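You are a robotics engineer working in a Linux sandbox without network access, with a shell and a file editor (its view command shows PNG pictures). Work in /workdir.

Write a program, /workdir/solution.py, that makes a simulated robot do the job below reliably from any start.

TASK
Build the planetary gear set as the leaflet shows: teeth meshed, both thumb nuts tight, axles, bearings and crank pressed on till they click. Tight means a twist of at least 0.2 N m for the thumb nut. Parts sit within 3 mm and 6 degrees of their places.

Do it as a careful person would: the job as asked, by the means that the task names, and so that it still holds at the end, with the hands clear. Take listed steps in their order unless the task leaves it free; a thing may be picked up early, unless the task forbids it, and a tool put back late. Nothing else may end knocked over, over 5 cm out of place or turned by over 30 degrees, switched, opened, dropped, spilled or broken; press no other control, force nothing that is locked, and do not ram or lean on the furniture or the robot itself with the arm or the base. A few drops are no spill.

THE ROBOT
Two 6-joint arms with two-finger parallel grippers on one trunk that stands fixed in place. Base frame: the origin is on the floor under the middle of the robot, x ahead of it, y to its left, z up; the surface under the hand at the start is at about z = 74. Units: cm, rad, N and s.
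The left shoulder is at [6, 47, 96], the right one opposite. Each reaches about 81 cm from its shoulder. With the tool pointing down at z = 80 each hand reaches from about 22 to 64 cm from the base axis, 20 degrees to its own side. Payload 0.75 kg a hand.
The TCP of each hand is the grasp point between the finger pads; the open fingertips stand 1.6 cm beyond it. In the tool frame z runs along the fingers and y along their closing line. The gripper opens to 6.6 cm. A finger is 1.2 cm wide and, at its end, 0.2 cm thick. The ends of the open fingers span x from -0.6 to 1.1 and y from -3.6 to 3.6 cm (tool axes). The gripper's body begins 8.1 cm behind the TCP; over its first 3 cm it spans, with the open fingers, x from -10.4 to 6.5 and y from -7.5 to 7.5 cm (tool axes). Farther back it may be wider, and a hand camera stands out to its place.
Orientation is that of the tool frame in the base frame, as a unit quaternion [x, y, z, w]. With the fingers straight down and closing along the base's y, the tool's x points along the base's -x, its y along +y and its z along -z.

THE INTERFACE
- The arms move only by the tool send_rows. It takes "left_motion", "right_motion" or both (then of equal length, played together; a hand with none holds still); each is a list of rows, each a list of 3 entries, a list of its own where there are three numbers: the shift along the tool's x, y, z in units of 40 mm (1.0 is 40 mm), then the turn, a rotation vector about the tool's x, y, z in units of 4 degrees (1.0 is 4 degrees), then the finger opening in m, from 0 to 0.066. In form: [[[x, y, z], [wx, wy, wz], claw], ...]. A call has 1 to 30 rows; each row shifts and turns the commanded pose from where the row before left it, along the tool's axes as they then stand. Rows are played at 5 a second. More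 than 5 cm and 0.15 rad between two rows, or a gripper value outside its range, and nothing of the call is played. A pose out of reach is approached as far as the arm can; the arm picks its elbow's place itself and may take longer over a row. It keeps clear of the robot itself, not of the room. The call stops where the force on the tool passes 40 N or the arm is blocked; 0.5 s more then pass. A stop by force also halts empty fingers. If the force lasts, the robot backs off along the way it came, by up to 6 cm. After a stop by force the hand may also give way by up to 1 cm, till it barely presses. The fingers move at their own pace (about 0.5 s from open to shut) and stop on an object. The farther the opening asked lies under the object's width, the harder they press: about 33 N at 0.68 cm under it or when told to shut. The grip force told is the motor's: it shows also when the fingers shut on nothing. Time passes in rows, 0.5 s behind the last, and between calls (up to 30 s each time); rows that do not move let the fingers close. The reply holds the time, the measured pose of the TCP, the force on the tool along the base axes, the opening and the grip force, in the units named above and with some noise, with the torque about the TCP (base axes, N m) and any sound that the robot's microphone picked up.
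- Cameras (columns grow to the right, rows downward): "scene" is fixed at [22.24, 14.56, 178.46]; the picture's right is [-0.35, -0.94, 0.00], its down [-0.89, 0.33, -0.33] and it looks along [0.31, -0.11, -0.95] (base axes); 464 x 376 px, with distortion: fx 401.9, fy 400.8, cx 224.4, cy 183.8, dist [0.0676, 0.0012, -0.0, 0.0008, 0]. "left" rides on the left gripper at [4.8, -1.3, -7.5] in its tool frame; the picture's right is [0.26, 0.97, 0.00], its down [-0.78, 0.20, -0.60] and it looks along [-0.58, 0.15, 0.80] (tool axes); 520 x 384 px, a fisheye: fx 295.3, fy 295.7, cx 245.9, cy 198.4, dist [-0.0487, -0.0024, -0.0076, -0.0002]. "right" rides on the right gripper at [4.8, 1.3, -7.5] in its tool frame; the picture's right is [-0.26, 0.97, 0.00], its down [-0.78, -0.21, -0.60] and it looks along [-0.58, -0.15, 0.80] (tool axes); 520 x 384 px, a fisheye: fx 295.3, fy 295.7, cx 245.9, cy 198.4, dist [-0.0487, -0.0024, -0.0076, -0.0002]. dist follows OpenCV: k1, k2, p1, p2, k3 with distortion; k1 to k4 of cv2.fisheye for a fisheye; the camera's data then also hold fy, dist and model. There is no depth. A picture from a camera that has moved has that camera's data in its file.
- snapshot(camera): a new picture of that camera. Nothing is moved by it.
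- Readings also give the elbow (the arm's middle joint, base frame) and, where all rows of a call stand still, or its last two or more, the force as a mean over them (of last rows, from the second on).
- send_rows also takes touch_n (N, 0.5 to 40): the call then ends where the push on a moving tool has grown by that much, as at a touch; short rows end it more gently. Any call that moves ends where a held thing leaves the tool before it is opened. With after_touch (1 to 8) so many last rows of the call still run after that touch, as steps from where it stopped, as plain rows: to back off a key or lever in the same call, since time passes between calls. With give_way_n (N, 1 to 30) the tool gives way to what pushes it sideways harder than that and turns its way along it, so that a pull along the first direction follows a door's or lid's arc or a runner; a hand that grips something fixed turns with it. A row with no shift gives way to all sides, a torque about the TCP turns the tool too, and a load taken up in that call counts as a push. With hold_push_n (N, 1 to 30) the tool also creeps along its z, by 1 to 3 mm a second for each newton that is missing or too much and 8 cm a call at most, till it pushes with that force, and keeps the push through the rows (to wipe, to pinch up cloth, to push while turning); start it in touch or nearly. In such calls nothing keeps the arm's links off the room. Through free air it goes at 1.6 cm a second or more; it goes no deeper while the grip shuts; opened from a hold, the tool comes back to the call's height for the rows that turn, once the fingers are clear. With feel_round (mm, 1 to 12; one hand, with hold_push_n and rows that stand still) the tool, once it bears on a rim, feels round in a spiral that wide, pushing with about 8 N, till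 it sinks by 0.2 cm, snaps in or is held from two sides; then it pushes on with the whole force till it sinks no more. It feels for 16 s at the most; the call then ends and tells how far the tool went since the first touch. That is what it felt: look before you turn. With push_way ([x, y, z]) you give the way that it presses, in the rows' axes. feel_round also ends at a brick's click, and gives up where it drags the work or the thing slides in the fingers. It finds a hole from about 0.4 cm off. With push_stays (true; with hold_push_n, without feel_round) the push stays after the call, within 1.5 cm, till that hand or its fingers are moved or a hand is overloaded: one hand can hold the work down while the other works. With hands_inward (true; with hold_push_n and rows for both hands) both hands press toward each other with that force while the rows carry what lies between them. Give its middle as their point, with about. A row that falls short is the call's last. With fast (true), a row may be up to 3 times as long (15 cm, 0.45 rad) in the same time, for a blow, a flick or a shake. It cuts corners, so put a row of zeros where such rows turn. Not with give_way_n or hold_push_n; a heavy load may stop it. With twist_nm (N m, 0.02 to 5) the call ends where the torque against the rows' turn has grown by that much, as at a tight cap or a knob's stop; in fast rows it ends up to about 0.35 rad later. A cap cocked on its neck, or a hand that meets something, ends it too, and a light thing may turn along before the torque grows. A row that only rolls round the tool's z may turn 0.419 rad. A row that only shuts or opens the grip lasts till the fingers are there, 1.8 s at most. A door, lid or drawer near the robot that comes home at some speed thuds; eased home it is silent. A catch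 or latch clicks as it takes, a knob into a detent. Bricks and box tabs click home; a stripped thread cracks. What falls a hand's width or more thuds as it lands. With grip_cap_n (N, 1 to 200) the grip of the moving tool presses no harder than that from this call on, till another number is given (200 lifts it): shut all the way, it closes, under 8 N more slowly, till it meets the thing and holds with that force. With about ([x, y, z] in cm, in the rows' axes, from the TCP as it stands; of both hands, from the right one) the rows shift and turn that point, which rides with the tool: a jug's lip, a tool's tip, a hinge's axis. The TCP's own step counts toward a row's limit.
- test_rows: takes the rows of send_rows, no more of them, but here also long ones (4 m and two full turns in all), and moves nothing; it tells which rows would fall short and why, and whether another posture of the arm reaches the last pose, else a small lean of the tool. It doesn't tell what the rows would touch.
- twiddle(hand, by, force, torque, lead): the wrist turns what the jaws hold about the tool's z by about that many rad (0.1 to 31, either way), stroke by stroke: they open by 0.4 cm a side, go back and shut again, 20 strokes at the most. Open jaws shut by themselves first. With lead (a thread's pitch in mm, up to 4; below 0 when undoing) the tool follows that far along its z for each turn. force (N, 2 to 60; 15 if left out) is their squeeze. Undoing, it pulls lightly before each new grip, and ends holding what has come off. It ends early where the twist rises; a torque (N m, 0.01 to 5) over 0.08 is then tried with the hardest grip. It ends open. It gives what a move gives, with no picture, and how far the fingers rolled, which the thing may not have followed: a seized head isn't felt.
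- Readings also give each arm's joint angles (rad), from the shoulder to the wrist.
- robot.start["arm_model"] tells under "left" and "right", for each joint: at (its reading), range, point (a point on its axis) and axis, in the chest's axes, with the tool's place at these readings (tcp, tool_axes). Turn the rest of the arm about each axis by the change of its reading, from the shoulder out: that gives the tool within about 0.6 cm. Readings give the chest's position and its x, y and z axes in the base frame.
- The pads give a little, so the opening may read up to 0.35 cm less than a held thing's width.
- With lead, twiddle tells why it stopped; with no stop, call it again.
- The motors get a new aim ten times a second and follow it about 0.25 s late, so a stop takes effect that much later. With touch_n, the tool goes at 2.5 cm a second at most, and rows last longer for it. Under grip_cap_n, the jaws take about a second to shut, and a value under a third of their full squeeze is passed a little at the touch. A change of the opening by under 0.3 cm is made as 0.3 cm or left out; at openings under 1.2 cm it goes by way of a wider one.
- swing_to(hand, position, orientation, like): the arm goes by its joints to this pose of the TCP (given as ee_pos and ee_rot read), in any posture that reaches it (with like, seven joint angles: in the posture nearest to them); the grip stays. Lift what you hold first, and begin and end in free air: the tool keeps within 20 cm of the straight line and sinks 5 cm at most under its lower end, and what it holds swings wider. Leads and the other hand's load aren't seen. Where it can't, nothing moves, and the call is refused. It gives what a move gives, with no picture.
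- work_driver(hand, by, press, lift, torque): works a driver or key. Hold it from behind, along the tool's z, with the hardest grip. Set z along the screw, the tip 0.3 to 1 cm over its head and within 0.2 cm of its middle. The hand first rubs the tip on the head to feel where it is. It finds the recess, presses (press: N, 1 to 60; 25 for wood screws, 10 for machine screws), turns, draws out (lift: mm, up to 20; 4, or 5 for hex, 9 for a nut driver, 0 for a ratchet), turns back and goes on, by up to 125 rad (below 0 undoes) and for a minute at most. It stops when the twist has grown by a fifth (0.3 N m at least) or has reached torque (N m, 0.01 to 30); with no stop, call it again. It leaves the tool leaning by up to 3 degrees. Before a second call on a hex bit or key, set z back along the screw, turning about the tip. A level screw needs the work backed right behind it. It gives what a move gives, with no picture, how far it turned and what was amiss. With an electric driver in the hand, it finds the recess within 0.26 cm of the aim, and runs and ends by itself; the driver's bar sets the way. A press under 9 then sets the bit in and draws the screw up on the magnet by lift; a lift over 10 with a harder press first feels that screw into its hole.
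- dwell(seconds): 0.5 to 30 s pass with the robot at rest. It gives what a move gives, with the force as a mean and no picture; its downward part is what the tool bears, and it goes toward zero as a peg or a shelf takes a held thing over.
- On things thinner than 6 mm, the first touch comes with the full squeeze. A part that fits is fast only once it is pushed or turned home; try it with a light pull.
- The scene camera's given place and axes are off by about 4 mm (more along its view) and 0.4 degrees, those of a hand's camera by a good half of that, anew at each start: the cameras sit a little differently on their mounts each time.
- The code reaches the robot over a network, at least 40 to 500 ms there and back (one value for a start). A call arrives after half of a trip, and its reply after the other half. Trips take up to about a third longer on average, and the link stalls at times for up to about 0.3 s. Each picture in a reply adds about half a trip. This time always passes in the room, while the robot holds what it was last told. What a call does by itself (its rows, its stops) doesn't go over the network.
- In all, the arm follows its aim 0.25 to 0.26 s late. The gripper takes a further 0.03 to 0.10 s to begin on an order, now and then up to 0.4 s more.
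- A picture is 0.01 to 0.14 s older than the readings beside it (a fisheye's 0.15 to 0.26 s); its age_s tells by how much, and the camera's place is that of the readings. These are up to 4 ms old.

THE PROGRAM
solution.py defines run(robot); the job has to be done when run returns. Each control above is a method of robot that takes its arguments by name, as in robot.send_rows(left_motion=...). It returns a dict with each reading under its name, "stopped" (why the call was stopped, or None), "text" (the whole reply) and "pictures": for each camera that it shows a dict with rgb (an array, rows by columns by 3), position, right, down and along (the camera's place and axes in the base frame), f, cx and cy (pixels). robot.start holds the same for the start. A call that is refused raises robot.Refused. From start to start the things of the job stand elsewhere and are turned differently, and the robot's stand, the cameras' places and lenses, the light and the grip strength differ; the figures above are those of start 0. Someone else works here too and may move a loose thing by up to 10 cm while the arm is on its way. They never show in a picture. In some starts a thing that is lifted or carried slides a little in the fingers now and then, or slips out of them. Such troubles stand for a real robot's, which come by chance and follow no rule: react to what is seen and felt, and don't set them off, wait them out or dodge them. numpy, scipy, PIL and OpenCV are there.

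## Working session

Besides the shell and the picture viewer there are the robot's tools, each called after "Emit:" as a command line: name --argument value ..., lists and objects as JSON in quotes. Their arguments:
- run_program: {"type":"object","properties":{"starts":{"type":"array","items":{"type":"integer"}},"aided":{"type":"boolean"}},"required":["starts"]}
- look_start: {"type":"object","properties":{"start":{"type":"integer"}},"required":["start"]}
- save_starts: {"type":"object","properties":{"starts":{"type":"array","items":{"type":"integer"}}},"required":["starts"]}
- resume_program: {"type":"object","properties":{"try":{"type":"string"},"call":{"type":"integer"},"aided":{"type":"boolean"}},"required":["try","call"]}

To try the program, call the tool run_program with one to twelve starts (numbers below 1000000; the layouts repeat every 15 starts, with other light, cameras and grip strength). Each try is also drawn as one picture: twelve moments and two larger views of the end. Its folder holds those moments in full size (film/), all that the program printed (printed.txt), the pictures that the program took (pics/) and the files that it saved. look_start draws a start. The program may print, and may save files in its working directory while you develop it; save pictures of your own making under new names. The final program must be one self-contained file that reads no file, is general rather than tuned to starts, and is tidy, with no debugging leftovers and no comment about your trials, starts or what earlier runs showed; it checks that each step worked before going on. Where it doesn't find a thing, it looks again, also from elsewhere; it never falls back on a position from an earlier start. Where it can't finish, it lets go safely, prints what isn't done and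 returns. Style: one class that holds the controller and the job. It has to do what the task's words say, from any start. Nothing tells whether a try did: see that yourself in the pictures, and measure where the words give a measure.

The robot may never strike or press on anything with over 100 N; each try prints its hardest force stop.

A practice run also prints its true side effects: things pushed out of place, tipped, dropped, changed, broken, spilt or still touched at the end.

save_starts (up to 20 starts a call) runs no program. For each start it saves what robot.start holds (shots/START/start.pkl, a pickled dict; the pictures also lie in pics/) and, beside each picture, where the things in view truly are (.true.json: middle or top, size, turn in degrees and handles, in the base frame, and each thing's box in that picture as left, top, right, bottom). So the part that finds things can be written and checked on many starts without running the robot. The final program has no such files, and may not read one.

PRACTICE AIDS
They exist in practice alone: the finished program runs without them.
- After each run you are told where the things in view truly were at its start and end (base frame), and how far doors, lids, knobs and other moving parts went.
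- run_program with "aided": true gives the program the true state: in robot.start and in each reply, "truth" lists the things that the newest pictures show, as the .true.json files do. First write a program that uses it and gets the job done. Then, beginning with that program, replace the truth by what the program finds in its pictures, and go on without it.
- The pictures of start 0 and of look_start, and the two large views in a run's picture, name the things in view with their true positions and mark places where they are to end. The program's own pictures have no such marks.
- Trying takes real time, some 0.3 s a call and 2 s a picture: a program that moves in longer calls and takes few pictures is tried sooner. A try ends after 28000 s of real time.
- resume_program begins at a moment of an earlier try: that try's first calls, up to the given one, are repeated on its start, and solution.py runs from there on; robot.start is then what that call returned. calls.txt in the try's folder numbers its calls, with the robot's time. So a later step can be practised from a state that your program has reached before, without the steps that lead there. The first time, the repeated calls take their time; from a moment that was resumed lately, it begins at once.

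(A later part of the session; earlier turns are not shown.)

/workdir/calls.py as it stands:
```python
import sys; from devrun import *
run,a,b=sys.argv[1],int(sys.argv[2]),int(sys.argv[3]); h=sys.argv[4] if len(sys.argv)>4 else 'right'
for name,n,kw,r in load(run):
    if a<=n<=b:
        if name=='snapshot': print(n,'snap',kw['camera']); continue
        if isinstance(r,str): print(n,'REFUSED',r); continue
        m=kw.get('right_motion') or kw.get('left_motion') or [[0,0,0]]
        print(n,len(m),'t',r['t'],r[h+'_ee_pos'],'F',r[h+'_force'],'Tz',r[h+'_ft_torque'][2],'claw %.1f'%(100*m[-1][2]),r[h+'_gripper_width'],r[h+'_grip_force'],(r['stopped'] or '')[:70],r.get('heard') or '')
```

```bash
cd /workdir && cat src/b_shapes.py
```

```text
# ---------------------------------------------------------------- the parts

def circle(radius, x=0.0, y=0.0, count=36):
    angle = np.arange(count) * 2 * np.pi / count
    return np.c_[x + radius * np.cos(angle), y + radius * np.sin(angle)]


def polygon(corners, spacing):
    corners = np.asarray(corners, float)
    sides = zip(corners, np.roll(corners, -1, axis=0))
    return np.vstack([np.linspace(a, b, max(1, round(np.linalg.norm(b - a) / spacing)), endpoint=False)
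                      for a, b in sides])


def rectangle(half_x, half_y, spacing):
    return polygon([[half_x, half_y], [-half_x, half_y], [-half_x, -half_y], [half_x, -half_y]], spacing)


def toothed(count, flank, spacing):
    """A gear's outline with a tooth on the x axis; flank lists (radius, half width) from root to tip."""
    flank = np.asarray(flank, float)
    tooth = np.vstack([flank * [1, -1], flank[::-1]])
    return polygon(np.vstack([tooth @ rot_z(2 * np.pi * k / count)[:2, :2].T for k in range(count)]), spacing)


def shape(colour, solids, marks=()):
    """A part as the cameras see it, standing on z = 0.

    Solids are prisms (outlines, bottom, top) of one colour. Marks are level outlines
    (points, height, colour) with that colour on their left.
    """
    return {"colour": colour, "solids": solids, "marks": list(marks),
            "radius": max(np.linalg.norm(lines[0], axis=1).max() for lines, _, _ in solids),
            "height": max(top for _, _, top in solids)}


PLATE_TOP = 1.8
POST_TOP = 7.8
SHAFT_TOP = 8.7
# The foot of the crank's peg in the crank's frame.
PEG = np.array([1.8, 0.0, 1.6])
# How far the plate may seem to have moved between two looks (a covariance).
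PLATE_DOUBT = np.diag(np.square([0.3, 0.3, 0.15, 0.01, 0.01, 0.02]))
PLATE_CORNERS = np.array([[9.8, 7.2], [-9.8, 7.2], [-9.8, -7.2], [9.8, -7.2]])
# The plate follows a post that is pulled as a trailer of this length does.
TRAIL = 24.0
POSTS = np.array([[8.0, 0.0, 0.0], [-8.0, 0.0, 0.0]])
AXLES = np.array([[3.6, 0.0, 0.0], [-3.6, 0.0, 0.0], [0.0, 3.6, 0.0], [0.0, -3.6, 0.0]])
# The leaflet's steps: each part, where its foot sits on the plate, and the height at which it starts onto that seat.
STEPS = [("bearing", 1.2 * UP, PLATE_TOP), *[("axle", at + 0.6 * UP, PLATE_TOP) for at in AXLES],
         ("ring", PLATE_TOP * UP, PLATE_TOP), *[("planet", at + 1.9 * UP, 4.8) for at in AXLES],
         ("sun", 1.3 * UP, 1.9), *[("sleeve", at + PLATE_TOP * UP, POST_TOP) for at in POSTS],
         ("bridge", 5.2 * UP, POST_TOP), ("bearing", 5.6 * UP, SHAFT_TOP),
         *[("nut", at + 6.2 * UP, POST_TOP) for at in POSTS], ("collar", 6.3 * UP, SHAFT_TOP),
         ("crank", 7.5 * UP, SHAFT_TOP), ("knob", 9.1 * UP, 9.9)]
# The parts that click home: the opening of the fingertips that press on them, and the height of the face they press.
PRESSED = {"bearing": (1.35, 0.7), "axle": (0.0, 1.32), "crank": (0.0, 1.6), "knob": (0.0, 2.8)}
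# How far above its seat a part may stand that only needs to be pressed or screwed home.
PLAY = {"bearing": 0.8, "axle": 0.9, "crank": 0.9, "knob": 0.8, "nut": 1.2}
# How far above its seat a nut starts onto its thread, and how far it sinks for each rad.
THREAD, LEAD = 0.75, 0.125 / (2 * np.pi)
# The twist (N m), beyond the wrist's own friction, at which a nut is safely tighter than asked.
TIGHT = 0.3
# The parts that are told by their colour, the large ones first; axles and bearings are found by their rack.
KIT = {"plate": 1, "ring": 1, "bridge": 1, "sun": 1, "crank": 1, "planet": 4, "knob": 1, "collar": 1, "nut": 2,
       "sleeve": 2}
# The parts that are put aside when they come nearer than CLEAR to the plate's way.
SMALL = ("crank", "knob", "collar", "nut", "sleeve")
CLEAR = 1.6
# Where the parts stand in their rack, whose x runs along the row of axles.
RACK = {"axle": [[x, 0.0, 0.2] for x in (6.3, 2.1, -2.1, -6.3)], "sun": [[-4.8, -4.6, 0.8]],
        "bearing": [[1.2, -4.6, 2.2], [6.2, -4.6, 2.2]]}
# How far above its foot each part is taken, and its width there.
GRIPS = {"bearing": (0.4, 2.2), "axle": (1.9, 0.8), "ring": (0.5, 1.3), "planet": (1.7, 1.8), "sun": (2.25, 1.8),
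         "sleeve": (1.9, 1.8), "bridge": (0.35, 3.2), "nut": (0.3, 2.75), "collar": (0.45, 1.55),
         "crank": (0.55, 5.25), "knob": (1.7, 1.5), "post": (3.3, 0.8)}
TOOTH_PITCH = {"ring": np.pi / 18, "planet": np.pi / 6, "sun": np.pi / 6, "nut": np.pi / 5}
# The parts that keep some play on the plate, so that they can't tell where it is.
PLAYING = ("ring", "planet", "sun", "nut", "knob")
# The angles (degrees) by which a part's axis may lean where it has come to rest, besides upright.
LEANS = {"axle": (95,), "sleeve": (90,), "knob": (90,), "collar": (90,), "nut": (90, 180), "bearing": (25, 90),
         "planet": (126,), "sun": (32, 106), "crank": (30, 55)}
# The room that a part takes up, as rounded blocks: x, y, half length, half width, rounding, top.
BULKS = {"plate": [(0, 0, 9.8, 7.2, 0, PLATE_TOP), (8, 0, 0, 0, 0.4, POST_TOP), (-8, 0, 0, 0, 0.4, POST_TOP)],
         "bridge": [(0, 0, 9.4, 1.6, 0, 1.0)], "rack": [(0, -2.3, 8.5, 4.5, 0, 1.4)],
         "axle": [(0, 0, 0, 0, 0.65, 1.45), (0, 0, 0, 0, 0.4, 4.2)],
         "planet": [(0, 0, 0, 0, 2.0, 1.1), (0, 0, 0, 0, 0.9, 2.6)],
         "sun": [(0, 0, 0, 0, 2.0, 1.9), (0, 0, 0, 0, 0.9, 2.9), (0, 0, 0, 0, 0.4, 7.4)]}
PINION = toothed(12, [[1.44, .21], [1.8, .14], [2.0, .04]], 0.16)
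SEAL = [(circle(0.94), 0.7, "dark"), (circle(0.6, count=20)[::-1], 0.7, "dark")]
AXLE_CORE = [([circle(0.37, count=16)], 0.05, 4.15), ([circle(0.62, count=24)], 1.2, 1.32)]
SHAPES = {
    "plate": shape("grey", [([rectangle(9.8, 7.2, 0.45)], 0.4, PLATE_TOP)]),
    "post": shape("any", [([circle(0.4, count=16)], PLATE_TOP, POST_TOP - 0.1)]),
    "shaft": shape("any", [([circle(0.4, count=16)], 2.9, 7.3)]),
    "bearing": shape(None, [([circle(1.1)], 0, 0.7)], SEAL),
    "axle": shape(None, [([circle(0.4, count=16)], 0, 4.2), ([circle(0.65, count=24)], 1.2, 1.32)],
                  [(circle(0.65, count=24), 1.32, "steel"), (circle(0.39, count=16), 4.12, "steel")]),
    "set axle": shape(None, [([circle(0.4, count=16)], 0, 4.2), ([circle(0.65, count=24)], 1.2, 1.32)],
                      [(circle(0.65, count=24), 1.32, "any"), (circle(0.37, count=16), 4.16, "any")]),
    "lying axle": shape("steel", AXLE_CORE),
    "lying set axle": shape("white", AXLE_CORE),
    "held axle": shape("any", [([circle(0.4, count=24)], 0.05, 1.5), ([circle(0.65, count=32)], 1.2, 1.32)],
                       [(circle(0.33, count=16), 4.2, "any")]),
    "ring": shape("blue", [([circle(6.6, count=120), toothed(36, [[5.72, .27], [5.2, .03]], 0.3)[::-1]], 0, 1.4)]),
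    "planet": shape("yellow", [([PINION], 0, 1.1), ([circle(0.89)], 1.1, 2.6)],
                    [(circle(0.42, count=20), 2.6, "dark")]),
    "sun": shape("red", [([PINION], 1.0, 1.9), ([circle(0.9)], 1.9, 2.9)]),
    "sleeve": shape("white", [([circle(0.9)], 0.08, 3.36)], [(circle(0.44, count=20), 3.36, "dark")]),
    "bridge": shape("orange", [([rectangle(9.4, 1.6, 0.4)], 0, 1.0)],
                    [(circle(0.445, x, 0, 14), 1.0, "dark") for x, _, _ in POSTS]),
    "nut": shape("dark", [([circle(np.tile([1.41, 1.36, 1.32, 1.32, 1.36], 10), count=50)], 0.5, 1.4)],
                 [(circle(0.63, count=20)[::-1], 1.35, "dark")]),
    "collar": shape("green", [([circle(0.78)], 0, 1.05)], [(circle(0.42, count=20), 1.05, "dark")]),
    "crank": shape("green", [([circle(2.61, count=60)], 0.3, 1.6)]),
    "knob": shape("purple", [([circle(0.7)], 0.05, 1.3), ([circle(0.77)], 1.3, 2.55), ([circle(0.6)], 2.55, 2.8)]),
}


def new_part(kind, frame):
    return SimpleNamespace(kind=kind, frame=frame, held=None,
                           seated=False, built=False, lost=False, strayed=False, fast=False)


def blocks_of(part):
    rows = BULKS.get(part.kind) or [(0, 0, 0, 0, SHAPES[part.kind]["radius"], SHAPES[part.kind]["height"])]
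    return [(inverse(part.frame @ upright(x, y, top)), [half_x, half_y], rounding)
            for x, y, half_x, half_y, rounding, top in rows]


def clearance(points, parts):
    """How far points stay from the table and from parts; a gap above them counts fourfold."""
    least = 4 * (points[:, 2].min() - TABLE)
    for part in parts:
        for to_top, half, rounding in blocks_of(part):
            local = apply(to_top, points)
            beside = np.linalg.norm(np.maximum(np.abs(local[:, :2]) - half, 0), axis=1) - rounding
            least = min(least, np.maximum(beside, 4 * local[:, 2]).min())
    return least


def room(kind, frame, parts):
    """How far a part's outline at a frame stays from those of other parts."""
    line = SHAPES[kind]["solids"][0][0][0]
    points = apply(frame, np.c_[np.vstack([line, 0.5 * line, [[0, 0]]]), np.zeros(2 * len(line) + 1)])
    return min([99.0] + [np.linalg.norm(np.maximum(np.abs(apply(to_top, points)[:, :2]) - half, 0), axis=1).min()
                         - rounding for part in parts for to_top, half, rounding in blocks_of(part)[:1]])


def outline_on_table(part):
    """Points round the room that a part takes up, and how far it reaches beyond them."""
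    to_top, half, rounding = blocks_of(part)[0]
    line = rectangle(*half, 2.0) if any(half) else np.zeros((1, 2))
    return apply(inverse(to_top), np.c_[line, np.zeros(len(line))])[:, :2], rounding


def plate_points(states, points):
    """Where points of the plate are at each of its states (x, y, yaw), all as complex numbers."""
    return (states[..., :1] + 1j * states[..., 1:2]) + np.exp(1j * states[..., 2:]) * (points[:, 0] + 1j * points[:, 1])


def plate_gap(states, part):
    """How far the plate stays from a part, over the states along the second last axis."""
    points, rounding = outline_on_table(part)
    local = (points @ [1, 1j] - (states[..., :1] + 1j * states[..., 1:2])) * np.exp(-1j * states[..., 2:])
    beyond = np.abs([local.real, local.imag]).T - PLATE_CORNERS[0]
    return (np.linalg.norm(np.maximum(beyond, 0), axis=-1) + np.minimum(beyond.max(axis=-1), 0)).T.min(axis=(-1, -2)) - rounding


def pulled(states, side, goal):
    """The plate's states on its way while the post on one side (1 or -1) is pulled straight to a goal."""
    arm = side * POSTS[0, 0]
    yaw = states[:, 2]
    post = states[:, 0] + 1j * states[:, 1] + arm * np.exp(1j * yaw)
    step, way = (goal - post) / 6, []
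    for _ in range(6):
        post, yaw = post + step, yaw + side * (step * np.exp(-1j * yaw)).imag / TRAIL
        middle = post - arm * np.exp(1j * yaw)
        way.append(np.c_[middle.real, middle.imag, yaw])
    return np.stack(way, axis=1)


def holds_of(kind, tilt, off_middle):
    """The ways to hold a part with the fingers at a tilt to its axis, as its pose in the tool frame."""
    spots, height = [(0, 0)], GRIPS[kind][0] + 0.3 * abs(np.sin(tilt))
    if kind == "ring":
        spots = [(0, 5.9), (0, -5.9)]
    elif kind == "post":
        spots = [(1.6 * np.sin(tilt), 0)]
    elif kind == "bridge" and off_middle:
        spots = [(x, 0) for x in (0, 3, -3)]
    elif abs(tilt) > np.radians(41):
        spots = [(min(0.2 * GRIPS[kind][1], 0.4) * np.sin(tilt), 0)]
    elif kind == "nut":
        spots = [(-TIPS[0], 0)]
    return [inverse(hand_pose([x, y, height], 0, tilt)) for x, y in spots]


def nearest_turn(part, frame, standing):
    """A part's frame, turned about its own axis as near to another frame as leaves it the same to the fingers."""
    own = levelled(part.frame) if standing else part.frame
    yaw = yaw_of(inverse(own) @ frame)
    return own @ upright(0, 0, 0, yaw - wrap(yaw, np.pi) if part.kind == "bridge" else yaw)


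def surface_of(kind):
    """The corners of a part's solids."""
    return np.vstack([np.c_[lines[0], np.full(len(lines[0]), z)]
                      for lines, *ends in SHAPES[kind]["solids"] for z in ends])


def attitudes(kind):
    """The axes with which a part may come to rest."""
    if kind == "bridge":
        return [rot_z(yaw) for yaw in np.radians(np.arange(0, 180, 4))]
    phases = [rot_z(TOOTH_PITCH[kind] * k / 3) for k in range(3)] if kind in TOOTH_PITCH else [np.eye(3)]
    return phases + [rot_z(yaw) @ rot_y(np.radians(lean)) for lean in LEANS.get(kind, ())
                     for yaw in np.radians(np.arange(0, 360 if lean < 180 else 36, 12))]


def ground(places, parts):
    """The height of what a thing would lie on at each of the places."""
    heights = np.full(len(places), TABLE)
    for part in parts:
        for to_top, half, rounding in blocks_of(part):
            local = apply(to_top, np.c_[places, np.zeros(len(places))])
            inside = np.linalg.norm(np.maximum(np.abs(local[:, :2]) - half, 0), axis=1) <= rounding
            if max(*half, rounding) > 1.5:
                heights[inside] = np.maximum(heights[inside], inverse(to_top)[2, 3])
    return heights


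def resting(kind, frame):
    """A part's frame, lowered or raised till the part touches the table."""
    if lean_of(frame) < 4:
        return raised(frame, TABLE - frame[2, 3])
    return raised(frame, TABLE - apply(frame, surface_of(kind))[:, 2].min())


def yaws_of(kind):
    """The turns about its axis that leave a part the same to the fingers."""
    return [0, np.pi] if kind == "bridge" else np.radians(np.arange(0, 360, 10))


def finger_sections(opening, side):
    """The corners of one finger's cross-sections from its end to its root, in the tool frame."""
    sections = [(0.0, -0.2, 0.82, 0.1), (2.5, -1.1, 1.3, 1.35), (5.0, -2.1, 2.0, 2.55), (5.8, -2.4, 2.85, 2.85),
                (6.6, -2.7, 3.1, 3.0), (7.5, -2.6, 2.6, 3.0), (9.3, -2.1, 2.1, 3.0)]
    return np.array([[[x, side * (opening / 2 + y), 1.6 - depth]
                      for x, y in ((back, .1 * depth), (front, .1 * depth), (front, outer), (back, outer))]
                     for depth, back, front, outer in sections])


def hand_points(hand, opening):
    """Points all over the fingers, the gripper's body and its camera, in the tool frame."""
    points = []
    for side in (1, -1):
        sections = finger_sections(opening, side)
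        rings = np.concatenate([np.linspace(sections, np.roll(sections, 1, axis=1), 4, endpoint=False)[k]
                                for k in range(4)], axis=1)
        points.append(np.linspace(rings[:-1], rings[1:], 3, endpoint=False).reshape(-1, 3))
    points.append([[x, y, -7.8] for x in (-2.5, 0, 2.5) for y in np.arange(-7.5, 7.6, 1.5)])
    points.append([[x, 1.3 * MIRROR[hand] + y, z] for x, z in ((4, -8), (5, -7.4), (6.4, -8.6)) for y in (-1, 0, 1)])
    points.append([[x, y, -10.5] for x in (-5, -8, -10.5) for y in (-2.5, 0, 2.5)])
    return np.vstack(points)


def finger_outline(hand):
    """Points and tangents on the edges of the open fingers' ends, in the tool frame."""
    points, tangents = [], []
    for side in (1, -1):
        near = side == MIRROR[hand]
        back, front = np.array([-0.2, -0.008, 1.616]), np.array([0.82, -0.008, 1.616])
        edges = [([1.18, 1.09, -0.384], front + [0, 0.136 * near, 0], 12), (front, back, 7),
                 (back, [-1.275, 0.294, -1.384], 14)]
        for start, end, count in edges:
            line = (np.linspace(start, end, count + 4)[2:-2] + [0, OPEN / 2, 0]) * [1, side, 1]
            points.append(line)
            tangents.append(np.tile(side * (line[1] - line[0]), (count, 1)))
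    return np.vstack(points), np.vstack(tangents)
```

```bash
cd /workdir && cat runs/042_start42/say.txt | head -40; python3 calls.py 042_start42 0 40 | head -60; ls runs/042_start42 runs/042_start42/pics; cat pic.py
```

```text
===== -2  0 0
    spot fingers 1.0 [1.4 2.3 1.5] 
    spot fingers 1.0 [ 0.  -0.7  0.7] 
    spot plate 0.07 24 [ 10.   62.4 -66. ] [-17.    0.3   8.1] [4.2 5.4 4.6] 
Traceback (most recent call last):
  File "/workdir/job.py", line 15, in drive
    b.set_up(); checkpoint(b,'setup'); say('front',b.front,b.scene_error)
    ~~~~~~~~^^
  File "/workdir/gear.py", line 1340, in set_up
    if self.calibrate():
       ~~~~~~~~~~~~~~^^
  File "/workdir/gear.py", line 1242, in calibrate
    self.travel(hand, self.outlook(hand, self.plate.frame[:3, 3], *stand))
    ~~~~~~~~~~~^^^^^^^^^^^^^^^^^^^^^^^^^^^^^^^^^^^^^^^^^^^^^^^^^^^^^^^^^^^
  File "/workdir/gear.py", line 1462, in travel
    self.go(hand, goal, pace=2.5)
    ~~~~~~~^^^^^^^^^^^^^^^^^^^^^^
  File "/workdir/gear.py", line 1002, in go
    raise Mishap("a pose is out of reach")
InterruptedError: a pose is out of reach

FAILED -2 InterruptedError('a pose is out of reach')
0 1 t 0.0 [41.55, -33.32, 104.98] F [-0.4, -0.1, 0.1] Tz 0.01 claw 0.0 6.61 0.0  
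1 snap scene
2 28 t 6.5 [41.55, -33.35, 104.96] F [0.0, 0.1, 0.1] Tz -0.01 claw 6.6 6.61 0.0  
3 1 t 7.3 [41.55, -33.35, 104.96] F [0.9, 0.3, 0.6] Tz 0.03 claw 6.6 6.61 0.1  
4 snap left
5 9 t 10.0 [41.55, -33.34, 104.95] F [0.9, -0.7, -0.5] Tz 0.06 claw 6.6 6.61 0.2  
6 13 t 13.2 [46.3, -49.99, 93.91] F [-1.7, 0.6, 1.6] Tz 0.02 claw 6.6 6.61 0.0  
7 1 t 14.1 [46.31, -49.99, 93.91] F [-1.2, 0.9, 0.9] Tz 0.03 claw 6.6 6.61 0.1  
8 snap right
9 9 t 16.8 [32.22, -46.08, 95.82] F [3.4, 0.0, -0.6] Tz 0.0 claw 6.6 6.61 0.0  
10 snap scene
11 30 t 23.8 [32.11, -46.08, 95.79] F [2.8, -0.8, -0.3] Tz -0.03 claw 6.6 6.61 0.1  
12 9 t 26.2 [32.09, -46.07, 95.78] F [1.8, -0.4, 0.4] Tz -0.03 claw 6.6 6.61 0.1  
13 1 t 27.0 [32.08, -46.07, 95.78] F [2.5, -0.3, -0.1] Tz -0.03 claw 6.6 6.61 0.0  
14 snap left
15 snap scene
16 snap left
runs/042_start42:
calls.txt
film
film.png
log.pkl
pics
printed.txt
say.txt
solution.py

runs/042_start42/pics:
000_left.json
000_left.png
000_right.json
000_right.png
000_scene.json
000_scene.png
001_scene.json
001_scene.png
005_left.json
005_left.png
010_right.json
010_right.png
012_scene.json
012_scene.png
017_left.json
017_left.png
018_scene.json
018_scene.png
019_left.json
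019_left.png
"""pic.py RUN cols k call... : pictures by call number -> v/b.png"""
import sys,cv2; from devrun import *; from mont import mont
run,cols,k=sys.argv[1],int(sys.argv[2]),float(sys.argv[3]); L={n:(kw['camera'],r['pictures'][kw['camera']]['rgb']) for name,n,kw,r in load(run) if name=='snapshot'}
ims=[];lab=[]
for a in sys.argv[4:]:
    a,*box=a.split(':'); n=int(a); n=sorted(L)[n] if n<0 else min(L,key=lambda m:abs(m-n)); cam,im=L[n]; im=np.ascontiguousarray(im[...,::-1])
    if cam!='scene': im=cv2.rotate(im,cv2.ROTATE_180)
    if box: x0,y0,x1,y1=map(int,box[0].split(',')); im=im[y0:y1,x0:x1]
    ims.append(im); lab.append(n)
mont(ims,cols,k,labels=lab)
```

```bash
cd /workdir && python3 pic.py 042_start42 2 1.3 1 10 14 15; cat runs/042_start42/printed.txt | head -30; cat job.py devrun.py off.py
```

```text
FAILED -2 InterruptedError('a pose is out of reach') 14 18
"""Dev driver: whole job with checkpoints; FROM=(run,ck) resumes."""
import sys; sys.path.insert(0,'/workdir')
from gear import *
from devrun import *
import traceback,time
def drive(robot,FROM=None,upto=99):
    if FROM is None: b=GearSetBuilder(Proxy(robot)); first=-2
    else: b=restore(GearSetBuilder,robot,*FROM); first={'setup':-1,'site':0}.get(FROM[1]); first=int(FROM[1])+1 if first is None else first
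    if FROM: mend(b)
    tracer(b); t0=time.time(); k=first
    try:
        for k in range(first,min(len(STEPS),upto)):
            say('=====',k,STEPS[k][0] if k>=0 else '',b.robot.n,round(time.time()-t0))
            if k==-2:
                b.set_up(); checkpoint(b,'setup'); say('front',b.front,b.scene_error)
                for p in b.parts: say(p.kind,p.frame[:2,3],round(np.degrees(yaw_of(p.frame))))
            elif k==-1: b.bring_plate_near(); checkpoint(b,'site')
            else: b.do_step(*STEPS[k]); checkpoint(b,str(k))
        b.park(); print('DONE',b.robot.n,round(time.time()-t0)); say('DONE')
    except Exception as e:
        say(traceback.format_exc()); say('FAILED',k,repr(e)); print('FAILED',k,repr(e),b.robot.n,round(time.time()-t0))
        for c in ('scene',b.working or 'right'): b.robot.snapshot(camera=c)
"""Logging proxy, checkpoints."""
import pickle, time, numpy as np, glob, copy, os
np.set_printoptions(precision=2,suppress=True,linewidth=200)
class Proxy:
    def __init__(s,robot,n0=0):
        s.r=robot; s.start=robot.start; s.Refused=robot.Refused; s.n=n0; s.f=open('log.pkl','wb'); pickle.dump(('start',0,{},robot.start),s.f); s.last=robot.start
    def __getattr__(s,name):
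        def call(**kw):
            try: r=getattr(s.r,name)(**kw)
            except s.r.Refused as e:
                pickle.dump((name,s.n,kw,str(e)),s.f); raise
            s.n+=1; s.last=r; pickle.dump((name,s.n,kw,r),s.f); s.f.flush(); return r
        return call
def load(run):
    out=[]; f=open(sorted(glob.glob(f'/workdir/runs/{run}*/log.pkl'),key=len)[0],'rb')
    while True:
        try: out.append(pickle.load(f))
        except EOFError: return out
def state(b): return {k:v for k,v in b.__dict__.items() if k!='robot' and not callable(v)}
def checkpoint(b,name):
    pickle.dump((b.robot.n,state(b)),open(f'ck_{name}.pkl','wb')); say('CHECKPOINT',name,b.robot.n)
def restore(cls,robot,run,name):
    n,st=pickle.load(open(sorted(glob.glob(f'/workdir/runs/{run}*/ck_{name}.pkl'),key=len)[0],'rb'))
    b=cls.__new__(cls); b.__dict__.update(st); b.robot=Proxy(robot,n); return b
def say(*a):
    with open('say.txt','a') as f: print(*a,file=f)
def extra(r):
    return ' | '.join(l for l in r['text'].split('\n') if not l.startswith(('t:','left_','right_','chest','left joints','right joints')))
def truth(b,name=None):
    r=b.robot.snapshot(camera='scene'); return [t for t in r['truth'] if name is None or t['name']==name]
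def tr(T,name): return [t for t in T if t['name']==name]
def show(b,h,tag,ref=None):
    r=b.reply; t=b.tips(h); say(tag,'tips',t if ref is None else t-ref,'aim-meas',(b.aim[h]-b.reading(h))[:3,3],'F',np.array(r[h+'_force']),'T',r[h+'_ft_torque'],'w',r[h+'_gripper_width'],r[h+'_grip_force'],r['stopped'] or '',extra(r)[:300])

def tracer(b):
    b.trace=lambda *a: say('   ',*[np.round(x,1) if isinstance(x,(np.ndarray,list)) else round(x,2) if isinstance(x,float) else x for x in a],extra(b.reply)[:150] if a[0]!='spot' else '')
KIND={'gear set base':'plate','planet gear':'planet','ring gear':'ring','sun gear':'sun','bridge bar':'bridge','spacer sleeve':'sleeve','shaft collar':'collar','planet axle':'axle','ball bearing':'bearing','thumb nut':'nut'}
def mend(b):
    import gear
    ortho=lambda f: gear.pose(f[:3,3],gear.Rotation.from_matrix(f[:3,:3]).as_matrix())
    b.clicked=False
    for p in b.parts: p.seated=getattr(p,"seated",p.built)
    for p in b.parts:
        for k,v in vars(gear.new_part('',None)).items():
            if not hasattr(p,k): setattr(p,k,v)
    F=b.plate.frame; b.plate.frame=ortho(F)
    for p in b.parts:
        if p.built: p.frame=b.plate.frame@ortho(np.linalg.inv(F)@p.frame)
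"""Offline helpers: views of a run, overlays."""
import sys; sys.path.insert(0,'/workdir')
import gear; from gear import *
from devrun import *
from mont import mont
import pickle,glob
class Dummy:
    def __init__(s,start): s.start=start; s.Refused=Exception
def builder(run,ck):
    n,st=pickle.load(open(sorted(glob.glob(f'/workdir/runs/{run}*/ck_{ck}.pkl'),key=len)[0],'rb'))
    b=GearSetBuilder.__new__(GearSetBuilder); b.__dict__.update(st); return b
def views_of(run,b):
    out=[]; last=None
    for name,n,kw,r in load(run):
        if name!='snapshot':
            if isinstance(r,dict) and 'left_ee_pos' in r: last=r
            continue
        cam=kw['camera']; p=r['pictures'][cam]
        def mk(cam=cam,p=p,last=last,n=n):
            b.reply=last
            if cam=='scene': v=make_view(p,camera_pose(p))
            else:
                reading=camera_pose(p)@inverse(b.given_mount[cam]); tool=b.corrected(cam,reading)
                v=make_view(p,tool@b.mount[cam]); v.update(reading=reading,tool=tool,rim=v['blind'])
                v['blind']=v['rim']|paint_fingers(v,b.mount[cam],last[cam+'_gripper_width'])
            w=b.wood.get(cam); v['wood']=wood_colour(v) if w is None else w; v['raw']=p['rgb']; v['cam']=cam; v['n']=n
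            return v
        out.append(mk)
    return out
def overlay(v,items,size=None,k=5,at=None,dots=True):
    """items: list of (part, frame)"""
    c=pixels_of(v,apply(items[0][1],[0,0,items[0][0]['height']/2]) if at is None else at)
    if size is None:
        m=paint(v,*items[0]); ys,xs=np.nonzero(m); size=int(max(np.ptp(xs),np.ptp(ys))/2+10) if len(xs) else 40
    k=min(k,200/size)
    A=np.array([[-k,0,k*(c[0]+size)],[0,-k,k*(c[1]+size)]]) if v['cam']!='scene' else np.array([[k,0,k*(size-c[0])],[0,k,k*(size-c[1])]])
    im=cv2.warpAffine(np.ascontiguousarray(v['raw'][...,::-1]),A,(int(2*size*k),)*2,flags=cv2.INTER_CUBIC)
    for part,f in items if dots else ():
        P,T,C=outline(v,part,f)
        for u in pixels_of(v,apply(f,P))@A[:,:2].T+A[:,2]:
            if np.all(np.abs(u)<5000): cv2.circle(im,(int(u[0]*16),int(u[1]*16)),14,(255,0,255) if part['colour'] in('green','yellow') else (0,255,0),-1,cv2.LINE_AA,4)
    return im
def refine(views,guesses,make,p0,spread=(1,1,1e-3,1e-4,1e-4,.3),steps=None):
    """shared shape parameters by least squares on edge offsets"""
    p=np.array(p0,float); fr=[fit_part(v,make(p),g,spread,search=20)[0] for v,g in zip(views,guesses)]
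    for it in range(6):
        JJ=np.eye(len(p))*1.0; Jr=np.zeros(len(p)); rs=[]
        for i,v in enumerate(views):
            part=make(p); fr[i],share,n,_=fit_part(v,part,fr[i],spread)
            P,T,C=outline(v,part,fr[i]); pix,nr=edge_pixels(v,inverse(v['eye'])@fr[i],P,T)
            ok=sample(cv2.dilate(v['blind'],np.ones((5,5),np.uint8)),pix,255)==0; P,C,pix,nr=P[ok],C[ok],pix[ok],nr[ok]
            off,found=find_edges(v,C,pix,nr,3); cols=[]
            for j in range(len(p)):
                q=p.copy(); q[j]+=0.02; P2,T2,C2=outline(v,make(q),fr[i]); pix2=pixels_of(v,apply(fr[i],P2))
                d=np.linalg.norm(P[:,None]-P2[None],axis=2); m=d.argmin(1); cols.append(((pix2[m]-pix)*nr).sum(1)/0.02*(d.min(1)<0.035))
            J=np.array(cols).T; W=apply(fr[i],P)
            N=np.stack([((pixels_of(v,W+1e-3*a)-pix)*nr).sum(1)/1e-3 for a in np.eye(3)[:2]],1)
            w=np.sqrt(found/(1+(off/0.8)**2)**2); J,N,r=J*w[:,None],N*w[:,None],off*w
            Pn=np.eye(len(r))-N@np.linalg.pinv(N); JJ+=J.T@Pn@J; Jr+=J.T@Pn@r; rs.append(np.median(np.abs(off[found])))
        p+=np.clip(np.linalg.solve(JJ,Jr),-.15,.15)
    return p,fr,np.array(rs)
def draw_plate(v,b,k=2):
    edges,blind,info=b.debug
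    im=cv2.resize(np.ascontiguousarray(v['raw'][...,::-1]),None,fx=k,fy=k,interpolation=cv2.INTER_CUBIC)
    bl=cv2.dilate(v['blind']|blind,np.ones((5,5),np.uint8)); pix=pixels_of(v,apply(b.plate.frame,edges[0]))
    for u,ok in zip(pix,sample(bl,pix,255)==0):
        if ok: cv2.circle(im,tuple(int(x) for x in (u*k+(k-1)/2)*16),16,(0,255,0),-1,cv2.LINE_AA,4)
    return cv2.rotate(im,cv2.ROTATE_180)
```

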